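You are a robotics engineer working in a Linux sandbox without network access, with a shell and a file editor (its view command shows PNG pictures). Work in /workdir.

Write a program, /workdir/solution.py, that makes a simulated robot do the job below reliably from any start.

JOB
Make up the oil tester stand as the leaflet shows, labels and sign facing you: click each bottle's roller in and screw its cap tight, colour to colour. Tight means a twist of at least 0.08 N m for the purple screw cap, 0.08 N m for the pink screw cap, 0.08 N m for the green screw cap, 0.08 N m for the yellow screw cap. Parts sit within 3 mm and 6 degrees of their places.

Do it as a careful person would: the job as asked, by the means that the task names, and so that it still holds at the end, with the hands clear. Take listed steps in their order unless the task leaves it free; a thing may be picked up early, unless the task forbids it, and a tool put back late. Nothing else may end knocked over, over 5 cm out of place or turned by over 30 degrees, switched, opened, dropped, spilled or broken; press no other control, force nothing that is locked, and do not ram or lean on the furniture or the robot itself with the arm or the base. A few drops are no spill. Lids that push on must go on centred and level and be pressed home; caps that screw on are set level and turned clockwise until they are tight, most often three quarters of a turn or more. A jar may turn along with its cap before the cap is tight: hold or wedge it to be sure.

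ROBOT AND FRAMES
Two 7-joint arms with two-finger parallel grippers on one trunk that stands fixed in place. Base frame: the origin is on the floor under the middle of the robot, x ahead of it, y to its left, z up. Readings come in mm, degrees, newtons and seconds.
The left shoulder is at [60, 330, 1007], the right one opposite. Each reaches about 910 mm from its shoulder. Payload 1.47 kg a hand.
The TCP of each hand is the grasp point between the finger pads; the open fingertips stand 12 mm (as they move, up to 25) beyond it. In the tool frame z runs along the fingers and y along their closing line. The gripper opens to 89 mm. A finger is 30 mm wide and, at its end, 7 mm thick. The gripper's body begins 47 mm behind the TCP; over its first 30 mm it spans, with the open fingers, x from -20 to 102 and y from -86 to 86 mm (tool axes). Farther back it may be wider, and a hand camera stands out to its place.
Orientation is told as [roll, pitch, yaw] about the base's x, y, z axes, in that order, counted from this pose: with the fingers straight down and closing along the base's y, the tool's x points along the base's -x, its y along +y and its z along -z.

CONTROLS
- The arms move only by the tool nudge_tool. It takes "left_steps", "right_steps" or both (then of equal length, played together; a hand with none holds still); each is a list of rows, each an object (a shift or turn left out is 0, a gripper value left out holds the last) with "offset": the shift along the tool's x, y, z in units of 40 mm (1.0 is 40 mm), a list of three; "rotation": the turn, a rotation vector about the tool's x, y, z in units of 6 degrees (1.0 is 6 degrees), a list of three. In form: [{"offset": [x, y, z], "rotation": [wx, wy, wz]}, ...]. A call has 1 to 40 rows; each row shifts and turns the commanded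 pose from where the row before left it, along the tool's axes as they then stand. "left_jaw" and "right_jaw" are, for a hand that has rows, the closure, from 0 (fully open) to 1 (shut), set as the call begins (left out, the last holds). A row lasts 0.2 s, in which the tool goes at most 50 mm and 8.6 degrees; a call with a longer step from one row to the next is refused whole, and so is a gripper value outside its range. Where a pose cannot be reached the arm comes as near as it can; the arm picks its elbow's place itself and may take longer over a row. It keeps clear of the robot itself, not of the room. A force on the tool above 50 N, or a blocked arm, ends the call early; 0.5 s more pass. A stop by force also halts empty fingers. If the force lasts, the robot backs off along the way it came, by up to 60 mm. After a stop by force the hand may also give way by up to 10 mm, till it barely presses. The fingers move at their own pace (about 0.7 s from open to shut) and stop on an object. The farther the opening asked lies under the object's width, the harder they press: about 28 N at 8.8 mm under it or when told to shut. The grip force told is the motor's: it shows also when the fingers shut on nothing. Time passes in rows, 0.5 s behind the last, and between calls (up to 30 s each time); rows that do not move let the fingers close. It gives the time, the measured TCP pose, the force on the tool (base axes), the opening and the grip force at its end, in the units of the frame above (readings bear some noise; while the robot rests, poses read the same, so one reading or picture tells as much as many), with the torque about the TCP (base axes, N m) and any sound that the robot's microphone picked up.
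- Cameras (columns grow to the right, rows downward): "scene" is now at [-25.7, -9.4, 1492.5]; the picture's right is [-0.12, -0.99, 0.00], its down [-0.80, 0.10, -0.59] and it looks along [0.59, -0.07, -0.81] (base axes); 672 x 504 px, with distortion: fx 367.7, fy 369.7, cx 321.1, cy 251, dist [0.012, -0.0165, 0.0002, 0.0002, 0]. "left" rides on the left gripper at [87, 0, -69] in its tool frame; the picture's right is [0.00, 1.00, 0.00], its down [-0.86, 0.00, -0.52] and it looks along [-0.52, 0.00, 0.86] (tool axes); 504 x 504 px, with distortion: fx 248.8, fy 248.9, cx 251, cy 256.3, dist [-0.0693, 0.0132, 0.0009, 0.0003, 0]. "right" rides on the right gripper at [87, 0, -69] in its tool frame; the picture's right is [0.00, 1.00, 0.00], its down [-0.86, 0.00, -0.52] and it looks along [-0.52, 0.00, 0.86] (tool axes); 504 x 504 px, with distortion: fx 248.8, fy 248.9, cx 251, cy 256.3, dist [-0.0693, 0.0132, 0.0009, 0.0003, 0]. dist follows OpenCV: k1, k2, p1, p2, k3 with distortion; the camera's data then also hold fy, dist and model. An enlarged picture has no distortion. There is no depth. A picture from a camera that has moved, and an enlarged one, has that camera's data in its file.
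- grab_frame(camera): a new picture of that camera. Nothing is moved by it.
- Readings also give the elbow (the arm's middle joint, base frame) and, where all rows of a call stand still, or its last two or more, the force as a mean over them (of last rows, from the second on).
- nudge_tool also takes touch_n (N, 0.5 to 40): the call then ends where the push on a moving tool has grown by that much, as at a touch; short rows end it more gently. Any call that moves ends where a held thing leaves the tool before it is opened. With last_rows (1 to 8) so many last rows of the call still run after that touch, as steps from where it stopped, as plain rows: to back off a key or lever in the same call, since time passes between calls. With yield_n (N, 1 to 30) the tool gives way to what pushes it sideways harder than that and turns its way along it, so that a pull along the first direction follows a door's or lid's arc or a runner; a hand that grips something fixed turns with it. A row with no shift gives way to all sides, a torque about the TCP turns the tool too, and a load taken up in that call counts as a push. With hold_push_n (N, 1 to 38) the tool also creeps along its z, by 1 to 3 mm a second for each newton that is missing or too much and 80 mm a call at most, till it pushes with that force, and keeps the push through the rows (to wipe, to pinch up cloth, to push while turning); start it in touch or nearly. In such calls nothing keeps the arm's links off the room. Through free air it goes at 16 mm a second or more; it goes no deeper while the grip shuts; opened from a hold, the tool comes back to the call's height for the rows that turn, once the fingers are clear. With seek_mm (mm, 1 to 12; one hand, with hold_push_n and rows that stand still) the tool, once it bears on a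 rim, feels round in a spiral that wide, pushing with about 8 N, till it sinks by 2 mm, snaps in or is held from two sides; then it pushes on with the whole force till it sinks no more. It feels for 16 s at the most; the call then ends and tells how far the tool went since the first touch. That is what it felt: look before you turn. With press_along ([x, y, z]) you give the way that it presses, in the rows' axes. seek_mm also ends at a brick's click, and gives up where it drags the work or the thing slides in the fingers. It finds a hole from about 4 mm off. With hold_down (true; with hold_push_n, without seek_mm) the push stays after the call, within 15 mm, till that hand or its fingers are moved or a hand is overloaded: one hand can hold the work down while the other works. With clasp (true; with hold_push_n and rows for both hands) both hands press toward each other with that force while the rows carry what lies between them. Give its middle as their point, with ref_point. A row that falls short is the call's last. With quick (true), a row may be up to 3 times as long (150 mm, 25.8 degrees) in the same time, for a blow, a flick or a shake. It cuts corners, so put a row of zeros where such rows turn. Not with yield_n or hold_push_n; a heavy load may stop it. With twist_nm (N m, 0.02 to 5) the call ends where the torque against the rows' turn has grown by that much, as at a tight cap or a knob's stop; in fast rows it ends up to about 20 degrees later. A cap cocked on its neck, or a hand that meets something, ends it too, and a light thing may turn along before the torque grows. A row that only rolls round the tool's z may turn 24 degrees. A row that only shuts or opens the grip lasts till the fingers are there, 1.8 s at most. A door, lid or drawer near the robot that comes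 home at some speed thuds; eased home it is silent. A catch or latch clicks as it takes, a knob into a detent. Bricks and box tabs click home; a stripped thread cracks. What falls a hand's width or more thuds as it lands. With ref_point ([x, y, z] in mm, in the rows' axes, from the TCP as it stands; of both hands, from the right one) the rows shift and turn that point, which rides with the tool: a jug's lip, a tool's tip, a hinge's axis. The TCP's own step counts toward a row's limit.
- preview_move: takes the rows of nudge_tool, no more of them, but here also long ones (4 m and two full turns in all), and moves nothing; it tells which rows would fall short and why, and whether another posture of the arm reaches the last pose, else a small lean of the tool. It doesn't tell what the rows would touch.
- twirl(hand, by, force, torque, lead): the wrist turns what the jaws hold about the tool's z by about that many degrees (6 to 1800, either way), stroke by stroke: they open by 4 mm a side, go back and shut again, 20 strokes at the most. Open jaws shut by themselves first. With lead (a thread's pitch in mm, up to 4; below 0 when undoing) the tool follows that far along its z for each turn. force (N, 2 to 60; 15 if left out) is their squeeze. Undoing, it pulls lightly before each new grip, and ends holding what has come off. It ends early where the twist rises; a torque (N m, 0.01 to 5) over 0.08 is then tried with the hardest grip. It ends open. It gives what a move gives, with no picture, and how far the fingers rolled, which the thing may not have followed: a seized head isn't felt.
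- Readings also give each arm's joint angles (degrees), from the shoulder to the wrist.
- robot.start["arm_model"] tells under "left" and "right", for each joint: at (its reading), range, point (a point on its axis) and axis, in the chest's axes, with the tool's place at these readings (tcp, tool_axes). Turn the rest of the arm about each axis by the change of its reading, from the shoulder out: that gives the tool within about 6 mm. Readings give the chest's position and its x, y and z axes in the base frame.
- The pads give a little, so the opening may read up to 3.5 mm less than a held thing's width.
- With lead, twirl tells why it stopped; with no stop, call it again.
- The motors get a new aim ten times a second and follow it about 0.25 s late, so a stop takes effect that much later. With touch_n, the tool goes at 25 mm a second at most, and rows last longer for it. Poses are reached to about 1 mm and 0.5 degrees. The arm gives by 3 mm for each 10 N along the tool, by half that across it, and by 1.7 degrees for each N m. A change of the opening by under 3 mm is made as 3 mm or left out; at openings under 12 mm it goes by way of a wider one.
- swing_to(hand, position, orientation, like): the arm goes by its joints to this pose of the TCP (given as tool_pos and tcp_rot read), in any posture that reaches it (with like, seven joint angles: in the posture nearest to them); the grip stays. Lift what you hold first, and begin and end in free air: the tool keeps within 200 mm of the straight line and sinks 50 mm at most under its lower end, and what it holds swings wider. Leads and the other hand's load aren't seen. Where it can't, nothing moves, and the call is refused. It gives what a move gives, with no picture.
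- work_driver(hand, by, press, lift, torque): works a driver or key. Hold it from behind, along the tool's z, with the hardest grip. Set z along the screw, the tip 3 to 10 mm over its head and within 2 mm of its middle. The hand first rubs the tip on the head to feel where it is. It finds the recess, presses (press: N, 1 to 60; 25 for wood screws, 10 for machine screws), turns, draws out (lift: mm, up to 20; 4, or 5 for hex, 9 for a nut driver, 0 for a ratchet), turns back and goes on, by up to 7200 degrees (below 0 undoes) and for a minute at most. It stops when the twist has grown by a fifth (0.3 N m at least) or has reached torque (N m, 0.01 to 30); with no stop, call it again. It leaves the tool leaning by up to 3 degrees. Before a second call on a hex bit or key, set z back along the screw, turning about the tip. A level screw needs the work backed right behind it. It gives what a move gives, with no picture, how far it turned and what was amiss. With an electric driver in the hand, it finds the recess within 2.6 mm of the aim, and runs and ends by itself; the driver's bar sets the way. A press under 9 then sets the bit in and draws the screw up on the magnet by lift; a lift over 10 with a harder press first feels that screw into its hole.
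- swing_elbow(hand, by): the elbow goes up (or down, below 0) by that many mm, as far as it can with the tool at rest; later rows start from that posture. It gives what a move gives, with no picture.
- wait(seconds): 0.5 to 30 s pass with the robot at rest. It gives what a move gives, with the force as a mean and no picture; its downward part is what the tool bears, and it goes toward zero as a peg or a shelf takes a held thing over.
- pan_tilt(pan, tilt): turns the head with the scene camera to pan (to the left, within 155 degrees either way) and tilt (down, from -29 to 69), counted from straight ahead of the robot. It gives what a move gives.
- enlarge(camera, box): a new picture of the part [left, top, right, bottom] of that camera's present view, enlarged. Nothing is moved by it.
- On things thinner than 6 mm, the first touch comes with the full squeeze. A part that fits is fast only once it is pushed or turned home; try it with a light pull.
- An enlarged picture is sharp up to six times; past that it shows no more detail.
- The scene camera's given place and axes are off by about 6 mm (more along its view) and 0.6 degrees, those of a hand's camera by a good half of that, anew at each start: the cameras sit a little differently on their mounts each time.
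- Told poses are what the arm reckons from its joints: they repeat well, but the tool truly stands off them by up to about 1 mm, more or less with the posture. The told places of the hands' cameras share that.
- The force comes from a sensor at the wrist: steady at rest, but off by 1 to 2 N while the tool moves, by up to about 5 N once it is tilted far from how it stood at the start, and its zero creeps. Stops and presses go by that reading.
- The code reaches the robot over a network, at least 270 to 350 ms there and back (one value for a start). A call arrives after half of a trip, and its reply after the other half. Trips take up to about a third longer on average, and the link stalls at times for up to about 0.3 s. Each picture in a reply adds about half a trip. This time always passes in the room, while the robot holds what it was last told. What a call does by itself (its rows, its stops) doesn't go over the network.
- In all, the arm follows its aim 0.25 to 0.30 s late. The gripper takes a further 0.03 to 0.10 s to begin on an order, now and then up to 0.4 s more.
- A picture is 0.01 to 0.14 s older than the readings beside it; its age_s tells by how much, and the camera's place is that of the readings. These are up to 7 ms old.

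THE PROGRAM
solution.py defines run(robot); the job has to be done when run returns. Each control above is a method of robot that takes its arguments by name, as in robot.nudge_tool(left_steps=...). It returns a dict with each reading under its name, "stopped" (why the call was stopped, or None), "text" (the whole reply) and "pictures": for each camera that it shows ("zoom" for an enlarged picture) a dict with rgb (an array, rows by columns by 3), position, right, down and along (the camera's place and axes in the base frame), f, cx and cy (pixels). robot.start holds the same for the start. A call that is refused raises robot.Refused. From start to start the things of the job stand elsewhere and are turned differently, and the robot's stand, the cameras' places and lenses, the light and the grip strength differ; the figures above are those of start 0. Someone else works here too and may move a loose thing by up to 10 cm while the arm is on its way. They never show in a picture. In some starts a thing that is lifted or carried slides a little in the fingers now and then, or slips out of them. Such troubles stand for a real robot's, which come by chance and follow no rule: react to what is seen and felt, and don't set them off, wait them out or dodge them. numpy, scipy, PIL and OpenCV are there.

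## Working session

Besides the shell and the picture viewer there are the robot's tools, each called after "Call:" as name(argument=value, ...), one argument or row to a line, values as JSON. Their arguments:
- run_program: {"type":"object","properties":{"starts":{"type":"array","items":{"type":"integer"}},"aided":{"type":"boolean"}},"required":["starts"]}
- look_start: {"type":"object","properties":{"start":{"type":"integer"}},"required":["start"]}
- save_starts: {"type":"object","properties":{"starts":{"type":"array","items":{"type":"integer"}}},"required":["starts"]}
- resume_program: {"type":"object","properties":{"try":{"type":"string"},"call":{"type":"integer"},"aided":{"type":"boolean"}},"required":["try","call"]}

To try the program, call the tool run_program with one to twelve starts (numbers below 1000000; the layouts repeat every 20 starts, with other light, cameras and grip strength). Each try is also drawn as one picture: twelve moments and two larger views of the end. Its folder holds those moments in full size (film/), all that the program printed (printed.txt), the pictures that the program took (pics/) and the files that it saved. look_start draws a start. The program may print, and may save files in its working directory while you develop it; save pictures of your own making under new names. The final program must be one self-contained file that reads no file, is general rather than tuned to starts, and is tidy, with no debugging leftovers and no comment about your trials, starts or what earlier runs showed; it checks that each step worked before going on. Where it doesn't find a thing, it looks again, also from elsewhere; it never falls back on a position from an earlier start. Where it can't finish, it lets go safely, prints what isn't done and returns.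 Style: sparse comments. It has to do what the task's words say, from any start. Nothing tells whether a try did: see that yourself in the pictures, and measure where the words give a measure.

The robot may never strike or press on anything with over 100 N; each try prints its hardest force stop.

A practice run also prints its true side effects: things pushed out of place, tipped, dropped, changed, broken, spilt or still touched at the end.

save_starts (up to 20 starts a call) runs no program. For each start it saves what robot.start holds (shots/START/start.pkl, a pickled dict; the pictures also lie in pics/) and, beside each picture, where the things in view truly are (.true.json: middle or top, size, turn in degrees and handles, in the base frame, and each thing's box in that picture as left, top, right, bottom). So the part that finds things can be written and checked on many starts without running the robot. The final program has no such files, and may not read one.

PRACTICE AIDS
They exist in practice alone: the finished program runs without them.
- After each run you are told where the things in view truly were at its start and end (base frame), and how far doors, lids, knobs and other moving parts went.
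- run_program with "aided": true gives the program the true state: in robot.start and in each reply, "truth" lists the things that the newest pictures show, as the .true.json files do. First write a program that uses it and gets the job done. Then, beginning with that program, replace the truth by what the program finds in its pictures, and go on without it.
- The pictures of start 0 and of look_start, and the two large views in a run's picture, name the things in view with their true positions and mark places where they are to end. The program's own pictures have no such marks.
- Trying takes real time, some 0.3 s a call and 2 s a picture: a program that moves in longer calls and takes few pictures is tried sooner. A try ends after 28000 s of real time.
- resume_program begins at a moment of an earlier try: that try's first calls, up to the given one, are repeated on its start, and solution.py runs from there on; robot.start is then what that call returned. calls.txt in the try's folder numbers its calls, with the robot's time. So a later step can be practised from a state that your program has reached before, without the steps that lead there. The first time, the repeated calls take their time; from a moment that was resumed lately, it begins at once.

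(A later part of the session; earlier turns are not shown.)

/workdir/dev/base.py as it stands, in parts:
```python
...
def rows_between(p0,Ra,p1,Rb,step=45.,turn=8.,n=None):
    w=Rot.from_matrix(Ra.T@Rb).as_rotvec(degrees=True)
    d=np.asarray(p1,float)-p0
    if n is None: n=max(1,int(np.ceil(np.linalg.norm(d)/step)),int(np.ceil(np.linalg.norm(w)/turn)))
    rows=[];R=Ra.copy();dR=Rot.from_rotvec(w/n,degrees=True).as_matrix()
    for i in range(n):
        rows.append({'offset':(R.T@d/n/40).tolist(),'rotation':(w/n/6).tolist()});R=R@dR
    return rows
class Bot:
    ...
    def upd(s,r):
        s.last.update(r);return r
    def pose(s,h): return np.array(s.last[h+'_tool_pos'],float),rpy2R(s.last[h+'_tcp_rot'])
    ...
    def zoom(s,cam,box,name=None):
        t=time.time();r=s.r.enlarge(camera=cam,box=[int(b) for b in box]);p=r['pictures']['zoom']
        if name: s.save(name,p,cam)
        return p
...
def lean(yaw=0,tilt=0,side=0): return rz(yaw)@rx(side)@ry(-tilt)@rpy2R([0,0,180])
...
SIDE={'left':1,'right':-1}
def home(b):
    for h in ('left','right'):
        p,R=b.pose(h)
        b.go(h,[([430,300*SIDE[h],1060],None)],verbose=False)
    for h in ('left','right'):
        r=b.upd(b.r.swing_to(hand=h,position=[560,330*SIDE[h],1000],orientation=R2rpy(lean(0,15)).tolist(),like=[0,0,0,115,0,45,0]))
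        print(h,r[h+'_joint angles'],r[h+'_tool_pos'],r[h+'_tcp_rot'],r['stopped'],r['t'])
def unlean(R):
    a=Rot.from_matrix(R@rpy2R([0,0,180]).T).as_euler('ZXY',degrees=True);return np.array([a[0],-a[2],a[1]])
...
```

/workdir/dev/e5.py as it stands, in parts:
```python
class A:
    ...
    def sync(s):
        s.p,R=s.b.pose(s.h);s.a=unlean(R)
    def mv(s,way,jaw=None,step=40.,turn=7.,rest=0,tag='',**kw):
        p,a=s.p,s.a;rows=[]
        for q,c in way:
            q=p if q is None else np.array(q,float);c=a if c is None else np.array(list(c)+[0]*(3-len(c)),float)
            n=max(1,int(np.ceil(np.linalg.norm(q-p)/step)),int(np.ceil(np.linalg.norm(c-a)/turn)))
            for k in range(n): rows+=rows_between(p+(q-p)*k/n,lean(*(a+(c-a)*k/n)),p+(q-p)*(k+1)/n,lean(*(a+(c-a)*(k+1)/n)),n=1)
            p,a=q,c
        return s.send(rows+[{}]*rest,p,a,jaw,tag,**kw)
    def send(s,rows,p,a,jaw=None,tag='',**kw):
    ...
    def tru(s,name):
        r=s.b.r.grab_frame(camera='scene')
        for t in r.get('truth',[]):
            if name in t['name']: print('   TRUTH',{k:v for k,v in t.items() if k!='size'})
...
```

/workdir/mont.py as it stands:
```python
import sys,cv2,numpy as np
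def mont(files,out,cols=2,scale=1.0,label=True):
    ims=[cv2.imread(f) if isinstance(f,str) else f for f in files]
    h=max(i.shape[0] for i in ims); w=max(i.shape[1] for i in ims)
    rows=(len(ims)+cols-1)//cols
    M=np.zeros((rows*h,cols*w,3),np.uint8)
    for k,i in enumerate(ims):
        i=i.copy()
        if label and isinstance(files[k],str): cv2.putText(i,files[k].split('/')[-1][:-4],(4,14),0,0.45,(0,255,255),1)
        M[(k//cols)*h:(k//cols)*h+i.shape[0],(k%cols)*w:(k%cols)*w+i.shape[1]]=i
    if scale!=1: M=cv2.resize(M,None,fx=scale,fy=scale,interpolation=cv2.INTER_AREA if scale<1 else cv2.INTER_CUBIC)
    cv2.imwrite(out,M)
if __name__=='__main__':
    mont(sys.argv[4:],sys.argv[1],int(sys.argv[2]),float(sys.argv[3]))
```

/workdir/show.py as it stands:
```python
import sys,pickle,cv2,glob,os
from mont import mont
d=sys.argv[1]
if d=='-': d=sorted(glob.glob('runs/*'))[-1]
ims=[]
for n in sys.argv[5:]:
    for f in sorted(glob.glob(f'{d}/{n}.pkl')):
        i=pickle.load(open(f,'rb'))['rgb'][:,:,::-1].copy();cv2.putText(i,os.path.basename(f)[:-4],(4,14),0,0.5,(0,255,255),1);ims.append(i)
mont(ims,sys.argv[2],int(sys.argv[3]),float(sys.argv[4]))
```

```bash
cd /workdir && cat > dev/e7.py <<'E'
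def run(robot):
    b=Bot(robot);L=A(b,'left');L.sync();L.a=np.array([0,15,0.])
    R=lean(0,15);dn=(R.T@[0,0,-1]).tolist()
    for f in(8,12,16,20,25,30):
        r=L.send([{}]*6,L.p,L.a,tag='push%d'%f,hold_push_n=f,press_along=dn);L.sync();L.a=np.array([0,15,0.]);L.tru('purple roller')
        print([l for l in r['text'].split('\n') if not l.startswith(('left_','right_','chest','head','t:'))])
        if 'click' in r['text']:break
    L.mv([],jaw=28,rest=3,tag='open');L.mv([(L.p+[0,0,40],None)],tag='up');L.tru('purple roller');L.tru('luck')
E
cat dev/base.py dev/e5.py dev/e7.py > solution.py
```

```text
(no output)
```

Call:
resume_program(
  try="009_start0",
  call=53,
  aided=true,
)

```text
start 0: the program ran to its end; ended at 100 s after 16 calls; force stops 0; side effects: none; picture: runs/010_start0/film.png
truly, at the start (base frame, mm): calm blend bottle middle [732.0, -200.0, 787.0], turned -76.0 degrees; love blend bottle middle [735.0, -275.0, 787.0], turned -112.0 degrees; luck blend bottle middle [732.0, 220.0, 787.0], turned -99.0 degrees; joy blend bottle middle [735.0, 295.0, 787.0], turned -63.0 degrees; oil sign middle [809.0, 255.0, 813.0], turned -90.0 degrees; scent strip holder middle [802.0, -235.0, 788.0], turned 0.0 degrees; purple roller middle [602.0, 225.0, 764.0], turned 0.0 degrees; purple screw cap middle [665.0, -270.0, 766.0], turned 0.0 degrees; pink roller middle [602.0, -260.0, 764.0], turned 0.0 degrees; pink screw cap middle [665.0, 220.0, 766.0], turned 0.0 degrees; green roller middle [602.0, -205.0, 764.0], turned 0.0 degrees; green screw cap middle [665.0, 290.0, 766.0], turned 0.0 degrees; yellow roller middle [602.0, 280.0, 764.0], turned 0.0 degrees; yellow screw cap middle [665.0, -200.0, 766.0], turned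 0.0 degrees; door middle [0.0, -672.0, 999.0], turned to 0.0 degrees (shut 0.0, open 100.0)
truly, at the end (base frame, mm): calm blend bottle middle [732.0, -200.0, 787.0], turned -76.0 degrees; love blend bottle middle [735.0, -275.0, 787.0], turned -112.0 degrees; luck blend bottle middle [719.0, 124.0, 797.0], turned -90.0 degrees; joy blend bottle middle [735.0, 295.0, 787.0], turned -63.0 degrees; oil sign middle [810.0, 255.0, 813.0], turned -90.0 degrees; scent strip holder middle [802.0, -235.0, 788.0], turned 0.0 degrees; purple roller middle [719.0, 125.0, 838.0], turned 4.0 degrees; purple screw cap middle [665.0, -270.0, 766.0], turned 0.0 degrees; pink roller middle [602.0, -260.0, 764.0], turned 0.0 degrees; pink screw cap middle [665.0, 220.0, 766.0], turned 0.0 degrees; green roller middle [602.0, -205.0, 764.0], turned 0.0 degrees; green screw cap middle [665.0, 290.0, 766.0], turned 0.0 degrees; yellow roller middle [602.0, 280.0, 764.0], turned 0.0 degrees; yellow screw cap middle [665.0, -200.0, 766.0], turned 0.0 degrees; tester stand middle [738.0, 10.0, 764.0], turned -90.0 degrees; oil work board middle [702.0, 10.0, 753.0], turned -90.0 degrees
truly, parts that move: door turns from 0 (shut) to 100 (open) degrees: 0 at the start, 0 to 0 on the way, 0 at the end
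push8 t81.0 P[720.8 124.  863.7] e[ 1.  -0.1 -0.2] ea[0.1 0.4 0. ] F[-2.  -0.1  7.7] T[0.06 0.13 0.  ] w14.8/28.0  
   TRUTH {'name': 'purple roller', 'centre': [720.0, 124.0, 838.0], 'yaw': 0.0, 'tilt': 0, 'foot_top_z': [827.0, 850.0]}
["left joints allow a turn about the tool's z of: [220.0, -180.0]"]
push12 t83.8 P[721.3 124.  863.6] e[ 0.5  0.  -0.1] ea[ 0.2  0.7 -0.1] F[-2.6  0.1 12. ] T[0.11 0.16 0.01] w14.8/27.8  
   TRUTH {'name': 'purple roller', 'centre': [721.0, 124.0, 838.0], 'yaw': 0.0, 'tilt': 1, 'foot_top_z': [827.0, 850.0]}
["left joints allow a turn about the tool's z of: [220.0, -180.0]"]
push16 t86.5 P[722.2 123.6 863.7] e[ 0.9 -0.4  0.1] ea[ 0.2  0.9 -0.1] F[-3.7  0.7 16.4] T[ 0.09  0.17 -0.01] w14.8/28.1  
   TRUTH {'name': 'purple roller', 'centre': [722.0, 124.0, 838.0], 'yaw': 0.0, 'tilt': 2, 'foot_top_z': [827.0, 850.0]}
["left joints allow a turn about the tool's z of: [220.0, -180.0]"]
push20 t89.2 P[723.  123.6 863.8] e[0.8 0.  0.1] ea[ 0.1  1.2 -0.2] F[-3.2  0.8 20. ] T[0.1  0.17 0.  ] w14.8/28.0  
   TRUTH {'name': 'purple roller', 'centre': [723.0, 124.0, 839.0], 'yaw': 0.0, 'tilt': 2, 'foot_top_z': [827.0, 850.0]}
["left joints allow a turn about the tool's z of: [220.0, -180.0]"]
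push25 t91.9 P[724.6 123.5 861.3] e[ 1.6 -0.1 -2.5] ea[ 0.3  1.5 -0.1] F[-3.2  2.  23. ] T[0.14 0.19 0.  ] w14.8/28.4  
   TRUTH {'name': 'purple roller', 'centre': [724.0, 124.0, 839.0], 'yaw': 0.0, 'tilt': 3, 'foot_top_z': [827.0, 850.0]}
["left joints allow a turn about the tool's z of: [220.0, -180.0]"]
push30 t94.6 P[725.7 123.6 861.2] e[ 1.1  0.1 -0.1] ea[ 0.3  1.7 -0.1] F[-4.7  2.7 29.3] T[0.21 0.27 0.03] w14.8/28.3  
   TRUTH {'name': 'purple roller', 'centre': [725.0, 124.0, 839.0], 'yaw': 0.0, 'tilt': 4, 'foot_top_z': [827.0, 851.0]}
["left joints allow a turn about the tool's z of: [220.0, -180.0]"]
open t97.8 P[726.  124.  861.5] e[0.3 0.4 0.3] ea[ 0.3  1.7 -0.1] F[ 0.4 -0.2  0. ] T[0.03 0.06 0.01] w27.6/0.1  
up t99.1 P[719.5 124.8 873.1] e[ -6.2   1.2 -28.1] ea[0.3 0.3 0.1] F[ 0.5 -0.4  0.2] T[0.06 0.07 0.01] w27.6/0.0  
   TRUTH {'name': 'purple roller', 'centre': [719.0, 125.0, 838.0], 'yaw': 4.0, 'tilt': 0, 'foot_top_z': [827.0, 850.0]}
   TRUTH {'name': 'luck blend bottle', 'centre': [719.0, 124.0, 797.0], 'yaw': -90.0, 'tilt': 0, 'foot_top_z': [759.0, 835.0]}
```

```bash
cd /workdir && cat > dev/e7.py <<'E'
def odd(r): return [l for l in r['text'].split('\n') if not l.startswith(('left','right','chest','head','t:'))]
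def run(robot):
    b=Bot(robot);L=A(b,'left');L.p=np.array([720.02,125,880]);L.a=np.array([0,15,0.])
    for z in (872,870,868,867,866,865,864,863,862,861,860,859):
        r=L.mv([([720,125,z],None)],step=2,rest=2,tag='z%d'%z)
        if odd(r):print(odd(r))
    L.tru('purple roller');b.zoom('scene',[220,150,300,210],'s1');b.zoom('left',[176,220,328,372],'h1')
    for z in (864,867,872):
        r=L.mv([([720,125,z],None)],step=2,rest=2,tag='z%d'%z)
        if odd(r):print(odd(r))
    L.tru('purple roller');L.tru('luck')
E
cat dev/base.py dev/e5.py dev/e7.py > solution.py
```

```text
(no output)
```

Call:
resume_program(
  try="009_start0",
  call=42,
  aided=true,
)

```text
start 0: the program ran to its end; ended at 90 s after 20 calls; force stops 0; side effects: oils roller0 is still touched; picture: runs/011_start0/film.png
truly, at the start (base frame, mm): calm blend bottle middle [732.0, -200.0, 787.0], turned -76.0 degrees; love blend bottle middle [735.0, -275.0, 787.0], turned -112.0 degrees; luck blend bottle middle [732.0, 220.0, 787.0], turned -99.0 degrees; joy blend bottle middle [735.0, 295.0, 787.0], turned -63.0 degrees; oil sign middle [809.0, 255.0, 813.0], turned -90.0 degrees; scent strip holder middle [802.0, -235.0, 788.0], turned 0.0 degrees; purple roller middle [602.0, 225.0, 764.0], turned 0.0 degrees; purple screw cap middle [665.0, -270.0, 766.0], turned 0.0 degrees; pink roller middle [602.0, -260.0, 764.0], turned 0.0 degrees; pink screw cap middle [665.0, 220.0, 766.0], turned 0.0 degrees; green roller middle [602.0, -205.0, 764.0], turned 0.0 degrees; green screw cap middle [665.0, 290.0, 766.0], turned 0.0 degrees; yellow roller middle [602.0, 280.0, 764.0], turned 0.0 degrees; yellow screw cap middle [665.0, -200.0, 766.0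], turned 0.0 degrees; door middle [0.0, -672.0, 999.0], turned to 0.0 degrees (shut 0.0, open 100.0)
truly, at the end (base frame, mm): calm blend bottle middle [732.0, -200.0, 787.0], turned -76.0 degrees; love blend bottle middle [735.0, -275.0, 787.0], turned -112.0 degrees; luck blend bottle middle [719.0, 125.0, 797.0], turned -90.0 degrees; joy blend bottle middle [735.0, 295.0, 787.0], turned -63.0 degrees; oil sign middle [809.0, 255.0, 813.0], turned -90.0 degrees; scent strip holder middle [802.0, -235.0, 788.0], turned 0.0 degrees; purple roller middle [719.0, 125.0, 846.0], turned 0.0 degrees; purple screw cap middle [665.0, -270.0, 766.0], turned 0.0 degrees; pink roller middle [602.0, -260.0, 764.0], turned 0.0 degrees; pink screw cap middle [665.0, 220.0, 766.0], turned 0.0 degrees; green roller middle [602.0, -205.0, 764.0], turned 0.0 degrees; green screw cap middle [665.0, 290.0, 766.0], turned 0.0 degrees; yellow roller middle [602.0, 280.0, 764.0], turned 0.0 degrees; yellow screw cap middle [665.0, -200.0, 766.0], turned 0.0 degrees; tester stand middle [737.0, 10.0, 764.0], turned -90.0 degrees; oil work board middle [702.0, 10.0, 753.0], turned -90.0 degrees
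truly, parts that move: door turns from 0 (shut) to 100 (open) degrees: 0 at the start, 0 to 0 on the way, 0 at the end
z872 t64.7 P[720.  124.2 871.8] e[ 0.  -0.8 -0.2] ea[0.1 0.2 0.1] F[ 0.4 -0.1 -0.2] T[0.01 0.05 0.  ] w14.8/27.8  
z870 t66.3 P[719.8 124.2 870.1] e[-0.2 -0.8  0.1] ea[0.1 0.2 0.1] F[ 0.3 -0.2 -0.4] T[0.02 0.03 0.  ] w14.8/27.9  
z868 t67.8 P[720.  124.2 868. ] e[ 0.  -0.8  0. ] ea[0.1 0.2 0.1] F[ 0.2 -0.1  0. ] T[0.   0.04 0.  ] w14.8/27.6  
z867 t69.3 P[719.7 124.1 867. ] e[-0.3 -0.9  0. ] ea[0.1 0.2 0.1] F[ 0.3 -0.3 -0.2] T[0.04 0.03 0.01] w14.8/27.9  
z866 t70.8 P[720.1 124.2 865.8] e[ 0.1 -0.8 -0.2] ea[0.1 0.2 0.1] F[0.2 0.  0. ] T[0.   0.03 0.  ] w14.8/27.7  
z865 t72.4 P[720.  124.2 865. ] e[ 0.  -0.8  0. ] ea[0.1 0.2 0.1] F[ 0.1  0.  -0.1] T[0.01 0.02 0.  ] w14.8/28.3  
z864 t73.9 P[720.  124.1 864.2] e[ 0.  -0.9  0.2] ea[0.1 0.2 0.1] F[ 0.3 -0.2 -0.1] T[0.02 0.04 0.  ] w14.8/27.7  
z863 t75.5 P[719.5 124.  864. ] e[-0.5 -1.   1. ] ea[0.1 0.3 0.1] F[ 0.8 -0.3  2.1] T[0.03 0.01 0.  ] w14.8/27.9  
z862 t77.0 P[719.8 124.  863.9] e[-0.2 -1.   1.9] ea[0.1 0.3 0.1] F[ 0.8 -0.2  3.5] T[0.03 0.04 0.  ] w14.8/27.9  
z861 t78.5 P[720.  123.9 863.9] e[ 0.  -1.1  2.9] ea[0.1 0.2 0.1] F[-0.2  0.1  4.7] T[0.04 0.07 0.  ] w14.8/28.0  
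z860 t80.1 P[720.1 123.9 863.9] e[ 0.1 -1.1  3.9] ea[0.1 0.3 0.1] F[-0.7  0.1  6. ] T[0.06 0.1  0.  ] w14.8/27.6  
z859 t81.7 P[720.  124.1 863.9] e[ 0.  -0.9  4.9] ea[0.1 0.4 0. ] F[ 0.  -0.3  6.7] T[ 0.01  0.08 -0.01] w14.8/28.3  
   TRUTH {'name': 'purple roller', 'centre': [719.0, 124.0, 838.0], 'yaw': 0.0, 'tilt': 0, 'foot_top_z': [827.0, 850.0]}
z864 t85.4 P[720.  124.  863.9] e[ 0.  -1.  -0.1] ea[0.1 0.3 0.1] F[ 0.8 -0.1  2.8] T[0.01 0.01 0.  ] w14.8/27.9  
z867 t87.2 P[719.4 124.1 866.3] e[-0.6 -0.9 -0.7] ea[0.1 0.2 0.1] F[ 0.4 -0.1 -0.2] T[0.02 0.03 0.  ] w14.8/27.4  
z872 t89.1 P[719.3 124.3 871.7] e[-0.7 -0.7 -0.3] ea[0.1 0.2 0.1] F[ 0.2 -0.2 -0.2] T[0.02 0.03 0.  ] w14.8/28.4  
   TRUTH {'name': 'purple roller', 'centre': [719.0, 125.0, 846.0], 'yaw': 0.0, 'tilt': 0, 'foot_top_z': [835.0, 857.0]}
   TRUTH {'name': 'luck blend bottle', 'centre': [719.0, 125.0, 797.0], 'yaw': -90.0, 'tilt': 0, 'foot_top_z': [759.0, 835.0]}
```

```bash
cd /workdir && python3 show.py - /tmp/a.png 2 1 s1 h1; grep -c . runs/011_start0/printed.txt; python3 - <<'E'
import json
d=json.load(open('/workdir/shots/0/pics/000_scene.true.json')) if False else None
import glob
f=glob.glob('/workdir/shots/0/**/*.true.json',recursive=True);print(f)
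d=json.load(open([x for x in f if 'scene' in x][0]))
for t in (d if isinstance(d,list) else d['things']): 
    if 'purple' in t['name'] or 'calm' in t['name'] or 'sign' in t['name'] or 'holder' in t['name']: print(t)
E
```

```text
18
['/workdir/shots/0/pics/000_scene.true.json', '/workdir/shots/0/pics/000_right.true.json', '/workdir/shots/0/pics/000_left.true.json']
{'name': 'calm blend bottle', 'centre': [732.0, -200.0, 787.0], 'size': [26.0, 26.0, 76.0], 'yaw': -76.0, 'tilt': 0, 'foot_top_z': [749.0, 825.0], 'box': [346, 159, 360, 185]}
{'name': 'oil sign', 'centre': [809.0, 255.0, 813.0], 'size': [120.0, 2.0, 125.0], 'yaw': -90.0, 'tilt': 0, 'foot_top_z': [751.0, 876.0], 'box': [154, 137, 212, 172]}
{'name': 'scent strip holder', 'centre': [802.0, -235.0, 788.0], 'size': [30.0, 30.0, 79.0], 'yaw': 0.0, 'tilt': 0, 'foot_top_z': [749.0, 828.0], 'box': [355, 139, 367, 167]}
{'name': 'purple roller', 'centre': [602.0, 225.0, 764.0], 'size': [15.0, 15.0, 23.0], 'yaw': 0.0, 'tilt': 0, 'foot_top_z': [753.0, 776.0], 'box': [192, 222, 199, 229]}
{'name': 'purple screw cap', 'centre': [665.0, -270.0, 766.0], 'size': [23.0, 23.0, 34.0], 'yaw': 0.0, 'tilt': 0, 'foot_top_z': [749.0, 782.0], 'box': [377, 184, 387, 199]}
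```

View /tmp/a.png

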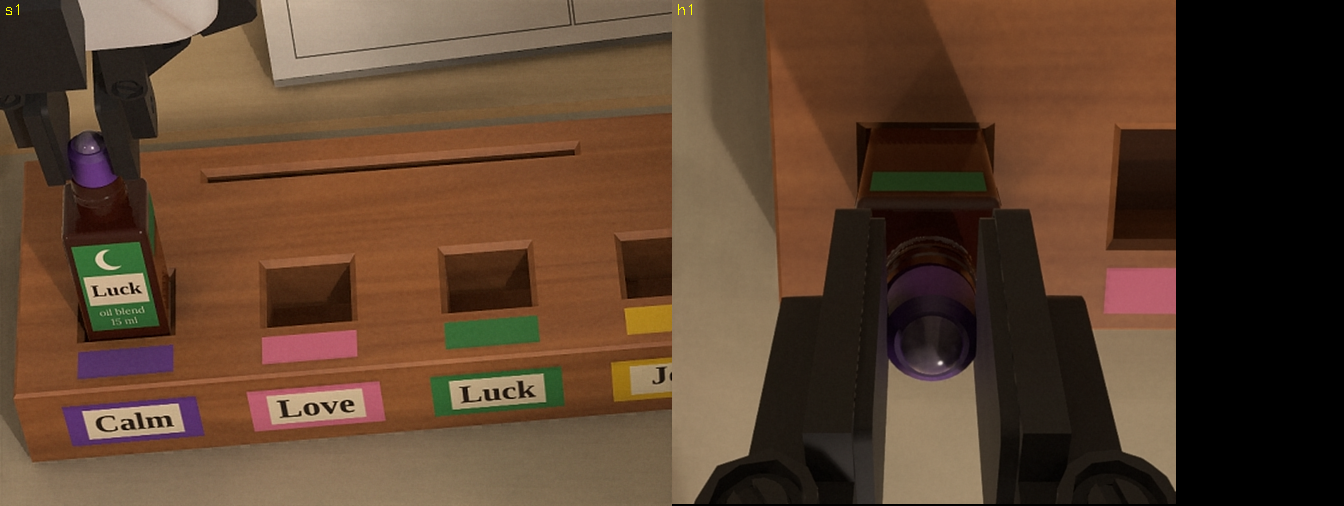

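```bash
cd /workdir && cat > dev/e7.py <<'E'
def odd(r): return [l for l in r['text'].split('\n') if not l.startswith(('left','right','chest','head','t:'))]
def run(robot):
    b=Bot(robot);home(b);L=A(b,'left')
    z=lean(27,31)[:,2];g=np.array([735,295,749+52.]);tcp=g-12*z
    L.mv([([640,290,920],(27,31)),(tcp+[0,0,50],None)],jaw=42);L.mv([(tcp,None)],step=20,rest=2,tag='at')
    L.mv([],jaw=0,rest=3,tag='grip')
    L.mv([(tcp+[0,0,90],None)],step=25,tag='lift')
    z=lean(0,31)[:,2];t2=np.array([719.4,-49,779+52.])-12*z
    L.mv([([660,200,tcp[2]+90],(0,31)),(t2+[0,0,30],None),(t2+[0,0,8],None)],rest=2,tag='hover');L.tru('joy')
    r=L.mv([(t2+[0,0,-35],None)],step=3,touch_n=5,tag='down');L.tru('joy')
    L.mv([],jaw=40,rest=3,tag='open')
    L.mv([(L.p+[0,0,70],None)],tag='up');L.tru('joy')
    R=lean(0,15);g=np.array([602,280,770.]);tcp=g-R@[-6,0,20]
    L.mv([([600,200,900],(0,15)),(tcp+[0,0,40],None),(tcp+[0,0,6],None)],jaw=24,rest=2,tag='roller')
    L.mv([(tcp+[0,0,-8],None)],step=1.5,touch_n=3,tag='touch')
    L.mv([(L.p+[0,0,2.5],None)],rest=1);L.mv([],jaw=0,rest=3,tag='grip')
    L.mv([(L.p+[0,0,20],None)],step=5,tag='lift');L.tru('yellow roller')
    R=lean(-25,15);t2=np.array([719.0,-49,770.])-R@[-6,0,20]
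    L.mv([([tcp[0],tcp[1],880],None),([t2[0],t2[1],880],(-25,15))],rest=2,tag='hover');L.tru('yellow roller')
    r=L.mv([(L.p+[0,0,-28],None)],step=1.5,touch_n=3,tag='touch');print(odd(r));L.tru('yellow roller')
    r=L.mv([(L.p+[0,0,-20],None)],step=1,touch_n=20,tag='press');print(odd(r));L.tru('yellow roller')
    r=L.mv([(L.p+[0,0,8],None)],step=2,rest=2,tag='pull');print(odd(r));L.tru('yellow roller');L.tru('joy')
E
cat dev/base.py dev/e5.py dev/e7.py > solution.py
```

```text
(no output)
```

Call:
run_program(
  starts=[0],
  aided=true,
)

```text
start 0: the program ran to its end; ended at 63 s after 30 calls; force stops 0; side effects: oils roller3 is still touched; picture: runs/012_start0/film.png
truly, at the start (base frame, mm): calm blend bottle middle [732.0, -200.0, 787.0], turned -76.0 degrees; love blend bottle middle [735.0, -275.0, 787.0], turned -112.0 degrees; luck blend bottle middle [732.0, 220.0, 787.0], turned -99.0 degrees; joy blend bottle middle [735.0, 295.0, 787.0], turned -63.0 degrees; oil sign middle [809.0, 255.0, 813.0], turned -90.0 degrees; scent strip holder middle [802.0, -235.0, 788.0], turned 0.0 degrees; purple roller middle [602.0, 225.0, 764.0], turned 0.0 degrees; purple screw cap middle [665.0, -270.0, 766.0], turned 0.0 degrees; pink roller middle [602.0, -260.0, 764.0], turned 0.0 degrees; pink screw cap middle [665.0, 220.0, 766.0], turned 0.0 degrees; green roller middle [602.0, -205.0, 764.0], turned 0.0 degrees; green screw cap middle [665.0, 290.0, 766.0], turned 0.0 degrees; yellow roller middle [602.0, 280.0, 764.0], turned 0.0 degrees; yellow screw cap middle [665.0, -200.0, 766.0], turned 0.0 degrees; door middle [0.0, -672.0, 999.0], turned to 0.0 degrees (shut 0.0, open 100.0)
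truly, at the end (base frame, mm): calm blend bottle middle [732.0, -200.0, 787.0], turned -76.0 degrees; love blend bottle middle [735.0, -275.0, 787.0], turned -112.0 degrees; luck blend bottle middle [732.0, 220.0, 787.0], turned -99.0 degrees; joy blend bottle middle [744.0, 299.0, 787.0], turned -63.0 degrees; oil sign middle [809.0, 255.0, 813.0], turned -90.0 degrees; scent strip holder middle [802.0, -235.0, 788.0], turned 0.0 degrees; purple roller middle [602.0, 225.0, 764.0], turned 0.0 degrees; purple screw cap middle [665.0, -270.0, 766.0], turned 0.0 degrees; pink roller middle [602.0, -260.0, 764.0], turned 0.0 degrees; pink screw cap middle [665.0, 220.0, 766.0], turned 0.0 degrees; green roller middle [602.0, -205.0, 764.0], turned 0.0 degrees; green screw cap middle [665.0, 290.0, 766.0], turned 0.0 degrees; yellow roller middle [719.0, -49.0, 814.0], turned -25.0 degrees; yellow screw cap middle [665.0, -200.0, 766.0], turned 0.0 degrees; tester stand middle [737.0, 10.0, 764.0], turned -90.0 degrees; oil work board middle [702.0, 10.0, 753.0], turned -90.0 degrees
truly, parts that move: door turns from 0 (shut) to 100 (open) degrees: 0 at the start, 0 to 0 on the way, 0 at the end
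25.0]}
open t30.7 P[713.1 -49.6 806.6] e[-0.12 -0.6   0.31] ea[0.  0.1 0.2] F[ 1.3 -0.9  2.1] T[0.05 0.07 0.03] w40.0/0.1  
up t32.2 P[712.9 -49.7 874.7] e[-0.32 -0.7  -1.59] ea[0.  0.  0.2] F[ 0.8 -0.6 -0.4] T[0.07 0.06 0.04] w40.0/0.1  
   TRUTH {'name': 'joy blend bottle', 'centre': [744.0, 299.0, 787.0], 'yaw': -63.0, 'tilt': 0, 'foot_top_z': [749.0, 825.0]}
roller t36.4 P[602.4 279.7 795.9] e[-0.22 -0.3  -0.97] ea[ 0.  -0.2  0.1] F[ 0.6 -0.2 -0.5] T[0.03 0.07 0.  ] w23.9/0.1  
touch t38.8 P[602.3 280.3 789. ] e[-0.32  0.3   6.13] ea[ 0.  -0.2  0.1] F[ 0.6 -0.2  0. ] T[0.   0.08 0.01] w23.9/0.2 stopped in row 8 (left hand): the force on the tool changed by as much as was asked; the commanded pose now lies on the row's line, as far along as the tool got {'stopped in row 8 (left hand)': "the force on the tool changed by as much as was asked; the commanded pose now lies on the row's line, as far along as the tool got"}
 t40.2 P[602.1 280.3 790.9] e[-0.2  0.  -0.6] ea[0. 0. 0.] F[ 0.2 -0.2 -0.1] T[0.03 0.02 0.01] w23.9/0.0  
grip t41.9 P[602.2 280.2 790.9] e[-0.1 -0.1 -0.6] ea[0. 0. 0.] F[ 0.3 -0.2 -0.1] T[0.01 0.03 0.  ] w14.8/27.6  
lift t43.7 P[602.2 280.2 811.1] e[-0.1 -0.1 -0.4] ea[0. 0. 0.] F[ 0.2 -0.2 -0.3] T[0.03 0.02 0.  ] w14.8/27.9  
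   TRUTH {'name': 'yellow roller', 'centre': [602.0, 281.0, 785.0], 'yaw': 0.0, 'tilt': 1, 'foot_top_z': [773.0, 796.0]}
hover t47.8 P[720.  -49.7 880.4] e[ 0.44 -0.44  0.4 ] ea[0.1 0.1 0. ] F[-0.1 -0.2 -0.4] T[ 0.02 -0.02  0.  ] w14.8/28.1  
   TRUTH {'name': 'yellow roller', 'centre': [719.0, -50.0, 854.0], 'yaw': -25.0, 'tilt': 1, 'foot_top_z': [842.0, 865.0]}
touch t53.1 P[719.7 -49.5 852.3] e[ 0.14 -0.24  0.3 ] ea[0.1 0.1 0. ] F[-0.2 -0.4 -0.2] T[ 0.05 -0.03  0.01] w14.8/27.9  
[]
   TRUTH {'name': 'yellow roller', 'centre': [719.0, -49.0, 826.0], 'yaw': -25.0, 'tilt': 1, 'foot_top_z': [814.0, 838.0]}
press t58.7 P[719.1 -49.3 831.3] e[-0.46 -0.04 -0.7 ] ea[0.1 0.1 0. ] F[ 0.  -0.2 -0.1] T[ 0.02 -0.01  0.  ] w14.8/28.3  
[]
   TRUTH {'name': 'yellow roller', 'centre': [719.0, -49.0, 805.0], 'yaw': -25.0, 'tilt': 1, 'foot_top_z': [794.0, 817.0]}
pull t61.4 P[719.1 -49.2 840.3] e[-0.46  0.06  0.3 ] ea[0.1 0.1 0. ] F[-0.1 -0.2 -0.4] T[ 0.02 -0.03  0.  ] w14.8/27.8  
[]
   TRUTH {'name': 'yellow roller', 'centre': [719.0, -49.0, 814.0], 'yaw': -25.0, 'tilt': 1, 'foot_top_z': [802.0, 825.0]}
   TRUTH {'name': 'joy blend bottle', 'centre': [744.0, 299.0, 787.0], 'yaw': -63.0, 'tilt': 0, 'foot_top_z': [749.0, 825.0]}
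```

```bash
cd /workdir && head -12 runs/012_start0/printed.txt | cut -c1-220
```

```text
left [2.9, -5.9, -2.9, 122.7, 0.0, 48.1, -0.1] [560.3, 330.2, 999.9] [0.3, 15.1, 179.9] None 7.6
right [-7.7, -5.9, 7.5, 122.6, 1.1, 48.3, -0.8] [559.8, -329.7, 999.6] [0.0, 14.9, -179.9] None 11.9
 t14.6 P[729.8 292.3 860.5] e[ 0.31  0.11 -0.79] ea[-0.1  0.  -0.1] F[ 1.1 -0.2 -0.4] T[0.03 0.11 0.05] w42.1/0.2  
at t16.5 P[729.2 292.1 811.2] e[-0.29 -0.09 -0.09] ea[-0.1  0.  -0.1] F[ 1.3  0.1 -0.3] T[0.   0.14 0.03] w42.1/0.0  
grip t18.2 P[729.3 292.  811.6] e[-0.19 -0.19  0.31] ea[-0.1  0.  -0.1] F[ 1.3  0.  -0.2] T[0.01 0.15 0.04] w26.0/28.4  
lift t20.0 P[728.6 292.  899.9] e[-0.89 -0.19 -1.39] ea[-0.1 -0.1 -0.1] F[ 1.4  0.1 -0.4] T[0.   0.14 0.04] w0.0/18.3 stopped in row 4 (left hand): the held thing left the tool; the commanded pose is now the measured one
hover t23.7 P[712.8 -49.6 848.8] e[-0.42 -0.6  -0.49] ea[0.1 0.  0.3] F[ 0.8 -0.5 -0.5] T[0.06 0.07 0.04] w0.0/18.1  
   TRUTH {'name': 'joy blend bottle', 'centre': [744.0, 299.0, 787.0], 'yaw': -63.0, 'tilt': 0, 'foot_top_z': [749.0, 825.0]}
down t28.2 P[712.9 -49.  804.8] e[-0.32  0.   -1.49] ea[0.1 0.  0.3] F[ 0.7 -0.5 -0.3] T[0.06 0.07 0.04] w0.0/17.8  
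   TRUTH {'name': 'joy blend bottle', 'centre': [744.0, 299.0, 787.0], 'yaw': -63.0, 'tilt': 0, 'foot_top_z': [749.0, 825.0]}
open t30.7 P[713.1 -49.6 806.6] e[-0.12 -0.6   0.31] ea[0.  0.1 0.2] F[ 1.3 -0.9  2.1] T[0.05 0.07 0.03] w40.0/0.1  
up t32.2 P[712.9 -49.7 874.7] e[-0.32 -0.7  -1.59] ea[0.  0.  0.2] F[ 0.8 -0.6 -0.4] T[0.07 0.06 0.04] w40.0/0.1  
```

```bash
cd /workdir
cat > dev/m1.py <<'E'
SHOULDER={'left':np.array([60,330,1007.]),'right':np.array([60,-330,1007.])}
def tipz(w): return np.sqrt(55**2-(w/2-9)**2)-29.9
UP=np.array([0,0,1.])
class Arm:
    def __init__(s,b,h):
        s.b,s.h=b,h;s.p=np.array([560,330*SIDE[h],1000.]);s.a=np.array([0,15,0.]);s.ref=np.zeros(3)
    def rd(s,k): return np.array(s.b.last[s.h+'_'+k])
    def sync(s):
        s.p,R=s.b.pose(s.h);s.a=unlean(R)
    def at(s): return s.p+lean(*s.a)@s.ref
    def real(s):
        P,R=s.b.pose(s.h);return P+R@s.ref
    def mv(s,way,jaw=None,step=40.,turn=7.,rest=0,tag=None,**kw):
        p,a=s.at(),s.a;poses=[(s.p,s.a)]
        for q,c in way:
            q=p if q is None else np.array(q,float);c=a if c is None else np.array(list(c)+[0]*(3-len(c)),float)
            n=max(1,int(np.ceil(np.linalg.norm(q-p)/step)),int(np.ceil(np.linalg.norm(c-a)/turn)))
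            for k in range(1,n+1):
                ak=a+(c-a)*k/n;poses.append((p+(q-p)*k/n-lean(*ak)@s.ref,ak))
            p,a=q,c
        poses+=[poses[-1]]*rest
        if jaw is not None: kw[s.h+'_jaw']=float(np.clip(1-jaw/88.9,0,1))
        while len(poses)>1:
            part,poses=poses[:41],poses[40:]
            rows=[rows_between(p0,lean(*a0),p1,lean(*a1),n=1)[0] for (p0,a0),(p1,a1) in zip(part,part[1:])]
            r=s.b.upd(s.b.r.nudge_tool(**{s.h+'_steps':rows},**kw));s.p,s.a=part[-1]
            if r['stopped']:
                s.sync()
                if "row's line" in r['stopped']:
                    d=part[-1][0]-part[0][0]
                    if np.allclose(part[0][1],part[-1][1]) and d@d>0: s.p,s.a=part[0][0]+d*((s.p-part[0][0])@d)/(d@d),part[0][1]
                break
        P,R=s.b.pose(s.h)
        o=[l for l in r['text'].split('\n') if not l.startswith(('left','right','chest','head','t:','stopped'))]
        if tag is not None: print(f"{s.h[0]} {tag} t{r['t']} ref{s.real().round(1)} e{(P-s.p).round(1)} a{unlean(R).round(1)} F{s.rd('force')} T{s.rd('torque')} w{s.rd('gripper_width')}",(r['stopped'] or '')[8:75],o or '',flush=True)
        return r
    def by(s,d,**kw): return s.mv([(s.at()+d,None)],**kw)
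    def settle(s,q,tag=None):
        for k in range(3):
            e=np.array(q)-s.real()
            if np.linalg.norm(e[:2])<0.3: break
            s.by(e,rest=1,tag=tag)
    def park(s): s.ref=np.zeros(3);s.mv([([s.p[0],s.p[1],max(s.p[2],920)],None),([560,330*SIDE[s.h],1000],(0,15))])
    def radial(s,q): d=np.array(q[:2])-SHOULDER[s.h][:2];return np.degrees(np.arctan2(d[1],d[0]))
def tru(b,name,show=True):
    r=b.r.grab_frame(camera='scene')
    for t in r.get('truth',[]):
        if name in t['name']:
            if show: print('   TRUTH',t['name'],t['centre'],t['yaw'],t['tilt'],t['foot_top_z'])
            return t
SOCK={'purple':125,'pink':67,'green':9,'yellow':-49};BOT={'purple':'calm','pink':'love','green':'luck','yellow':'joy'}
def bottle(b,arms,col):
    for k in range(3):
        t=tru(b,BOT[col]);x,y,_=t['centre'];A=arms['left' if y>0 else 'right'];A.ref=np.array([0,0,12.]);g=np.array([x,y,749+54.])
        A.mv([(g+[-60,0,110],(t['yaw']+90,31)),(g+[0,0,50],None)],jaw=42);A.mv([(g,None)],step=20,rest=1)
        A.mv([],jaw=0,rest=3);r=A.by([0,0,95],step=25,tag='lift')
        if not r['stopped']: break
        A.park()
    q=np.array([719.,SOCK[col],779+54.])
    A.mv([(q+[0,0,65],(0,31)),(q+[0,0,6],None)],rest=1);A.settle(q+[0,0,6])
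    A.by([0,0,-35],step=3,touch_n=5,tag='seat');A.mv([],jaw=40,rest=3);A.by([0,0,70]);A.park();tru(b,BOT[col])
def roller(b,arms,col):
    t=tru(b,col+' roller');x,y,_=t['centre'];A=arms['left' if y>0 else 'right'];A.ref=np.array([-6,0,20.]);g=np.array([x,y,771.5])
    A.mv([(g+[0,0,100],(0,15)),(g+[0,0,5],None)],jaw=24,rest=1);A.settle(g+[0,0,5]);A.by([0,0,-5],rest=1)
    A.mv([],jaw=0,rest=3,tag='grip');A.by([0,0,20],step=5);A.by([0,0,80],tag='lift')
    q=np.array([719.,SOCK[col],858.]);A.mv([(q+[0,0,15],(A.radial(q),15)),(q,None)],rest=1);A.settle(q)
    A.by([0,0,-20],step=1.5,touch_n=3,tag='touch');tru(b,col+' roller')
    return A
E
cat > dev/e7.py <<'E'
def run(robot):
    b=Bot(robot);home(b);arms={h:Arm(b,h) for h in SIDE}
    bottle(b,arms,'yellow');A=roller(b,arms,'yellow')
    A.by([0,0,-20],step=1,touch_n=20,tag='press');tru(b,'yellow roller')
    A.by([0,0,8],step=2,rest=2,tag='pull');tru(b,'yellow roller');tru(b,'joy')
E
cat dev/base.py dev/m1.py dev/e7.py > solution.py
```

```text
(no output)
```

Call:
run_program(
  starts=[0],
  aided=true,
)

```text
start 0: the program ran to its end; ended at 84 s after 44 calls; force stops 0; side effects: oils roller3 is still touched; picture: runs/013_start0/film.png
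truly, at the start (base frame, mm): calm blend bottle middle [732.0, -200.0, 787.0], turned -76.0 degrees; love blend bottle middle [735.0, -275.0, 787.0], turned -112.0 degrees; luck blend bottle middle [732.0, 220.0, 787.0], turned -99.0 degrees; joy blend bottle middle [735.0, 295.0, 787.0], turned -63.0 degrees; oil sign middle [809.0, 255.0, 813.0], turned -90.0 degrees; scent strip holder middle [802.0, -235.0, 788.0], turned 0.0 degrees; purple roller middle [602.0, 225.0, 764.0], turned 0.0 degrees; purple screw cap middle [665.0, -270.0, 766.0], turned 0.0 degrees; pink roller middle [602.0, -260.0, 764.0], turned 0.0 degrees; pink screw cap middle [665.0, 220.0, 766.0], turned 0.0 degrees; green roller middle [602.0, -205.0, 764.0], turned 0.0 degrees; green screw cap middle [665.0, 290.0, 766.0], turned 0.0 degrees; yellow roller middle [602.0, 280.0, 764.0], turned 0.0 degrees; yellow screw cap middle [665.0, -200.0, 766.0], turned 0.0 degrees; door middle [0.0, -672.0, 999.0], turned to 0.0 degrees (shut 0.0, open 100.0)
truly, at the end (base frame, mm): calm blend bottle middle [732.0, -200.0, 787.0], turned -76.0 degrees; love blend bottle middle [735.0, -275.0, 787.0], turned -112.0 degrees; luck blend bottle middle [732.0, 220.0, 787.0], turned -99.0 degrees; joy blend bottle middle [776.0, 325.0, 762.0], turned -56.0 degrees; oil sign middle [809.0, 255.0, 813.0], turned -90.0 degrees; scent strip holder middle [802.0, -235.0, 788.0], turned 0.0 degrees; purple roller middle [602.0, 225.0, 764.0], turned 0.0 degrees; purple screw cap middle [665.0, -270.0, 766.0], turned 0.0 degrees; pink roller middle [602.0, -260.0, 764.0], turned 0.0 degrees; pink screw cap middle [665.0, 220.0, 766.0], turned 0.0 degrees; green roller middle [602.0, -205.0, 764.0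], turned 0.0 degrees; green screw cap middle [665.0, 290.0, 766.0], turned 0.0 degrees; yellow roller middle [718.0, -49.0, 817.0], turned -30.0 degrees; yellow screw cap middle [665.0, -200.0, 766.0], turned 0.0 degrees; tester stand middle [737.0, 10.0, 764.0], turned -90.0 degrees; oil work board middle [702.0, 10.0, 753.0], turned -90.0 degrees
truly, parts that move: door turns from 0 (shut) to 100 (open) degrees: 0 at the start, 0 to 0 on the way, 0 at the end
left [5.3, -6.0, -5.1, 122.8, -0.9, 48.0, 0.8] [560.2, 330.2, 1000.0] [-0.1, 15.1, -179.9] None 7.4
right [-1.7, -5.8, 1.6, 122.5, 0.0, 48.4, -0.1] [560.0, -330.2, 999.7] [0.2, 14.8, -179.9] None 11.8
   TRUTH joy blend bottle [735.0, 295.0, 787.0] -63.0 0 [749.0, 825.0]
l lift t20.7 ref[734.5 295.1 897.5] e[0. 0. 0.] a[26.9 31.1 -0.2] F[ 1.4  0.  -0.2] T[0.02 0.16 0.05] w0.0 in row 4 (left hand): the held thing left the tool; the commanded p 
   TRUTH joy blend bottle [776.0, 325.0, 762.0] -56.0 90 [749.0, 775.0]
l lift t31.9 ref[775.2 324.5 897.6] e[-0.8 -0.4 -0.4] a[34.  30.9 -0. ] F[ 1.1  0.2 -0.5] T[-0.01  0.1   0.02] w0.0  
l seat t42.8 ref[718.8 -49.3 803.8] e[ 0.3 -0.1  0.1] a[ 0.2 31.1  0.1] F[ 1.  -0.5 -0.4] T[0.06 0.09 0.04] w0.0  
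   TRUTH joy blend bottle [776.0, 325.0, 762.0] -56.0 90 [749.0, 775.0]
   TRUTH yellow roller [602.0, 280.0, 764.0] 0.0 0 [753.0, 776.0]
l grip t60.5 ref[602.7 279.6 772.2] e[ 0.1 -0.4  0.3] a[-0.1 15.  -0. ] F[ 0.5 -0.4  0.1] T[0.05 0.08 0.01] w14.8  
l lift t63.7 ref[602.4 279.9 871.6] e[-0.2 -0.1 -0.3] a[-0.1 15.  -0. ] F[ 0.3 -0.3 -0.3] T[0.04 0.03 0.01] w14.8  
l touch t74.7 ref[718.7 -49.  837.9] e[ 0.3  0.4 -0.2] a[-29.8  15.1   0.2] F[ 0.  -0.5 -0.3] T[ 0.06 -0.01  0.01] w14.8  
   TRUTH yellow roller [718.0, -49.0, 830.0] -30.0 1 [819.0, 842.0]
l press t80.2 ref[718.1 -48.9 816.7] e[-0.3  0.5 -1.4] a[-29.8  15.1   0.2] F[ 0.1 -0.2 -0.3] T[0.02 0.01 0.01] w14.8  
   TRUTH yellow roller [718.0, -49.0, 809.0] -30.0 0 [798.0, 821.0]
l pull t82.9 ref[718.1 -48.9 824.3] e[-0.3  0.5 -1.8] a[-29.8  15.1   0.2] F[ 0.2 -0.4 -0.6] T[0.04 0.02 0.  ] w14.8  
   TRUTH yellow roller [718.0, -49.0, 817.0] -30.0 0 [805.0, 828.0]
   TRUTH joy blend bottle [776.0, 325.0, 762.0] -56.0 90 [749.0, 775.0]
```

View /workdir/runs/013_start0/film.png

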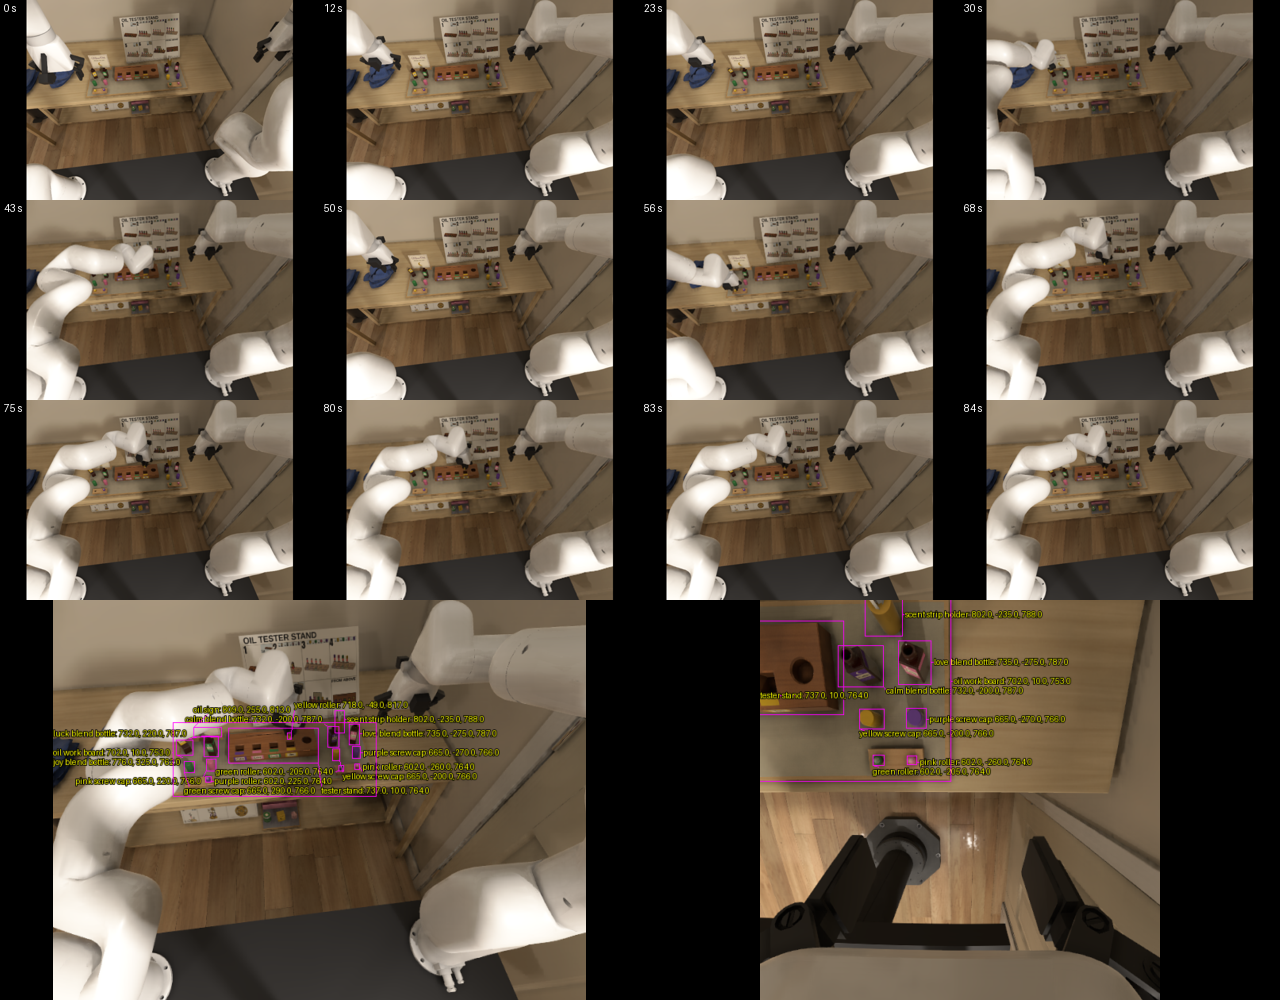

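```bash
cd /workdir && cat > dev/e7.py <<'E'
def run(robot):
    b=Bot(robot);home(b);arms={h:Arm(b,h) for h in SIDE}
    for col in ('yellow','green','pink','purple'):
        t=tru(b,BOT[col],False);x,y,_=t['centre'];A=arms['left' if y>0 else 'right'];A.ref=np.array([0,0,12.]);g=np.array([x,y,749+54.])
        A.mv([(g+[-60,0,110],(t['yaw']+90,31)),(g+[0,0,50],None)],jaw=42);A.mv([(g,None)],step=20,rest=1)
        A.mv([],jaw=0,rest=3);w=A.rd('gripper_width');r=A.by([0,0,95],step=25)
        print(col,r['t'],w,A.rd('gripper_width'),A.rd('grip_force'),(r['stopped'] or '')[:60]);tru(b,BOT[col])
        if not r['stopped']: A.by([0,0,-94],step=20);A.mv([],jaw=42,rest=3);A.by([0,0,60])
        A.park()
E
cat dev/base.py dev/m1.py dev/e7.py | grep -v "^        print(h,r\[h" > solution.py
```

```text
(no output)
```

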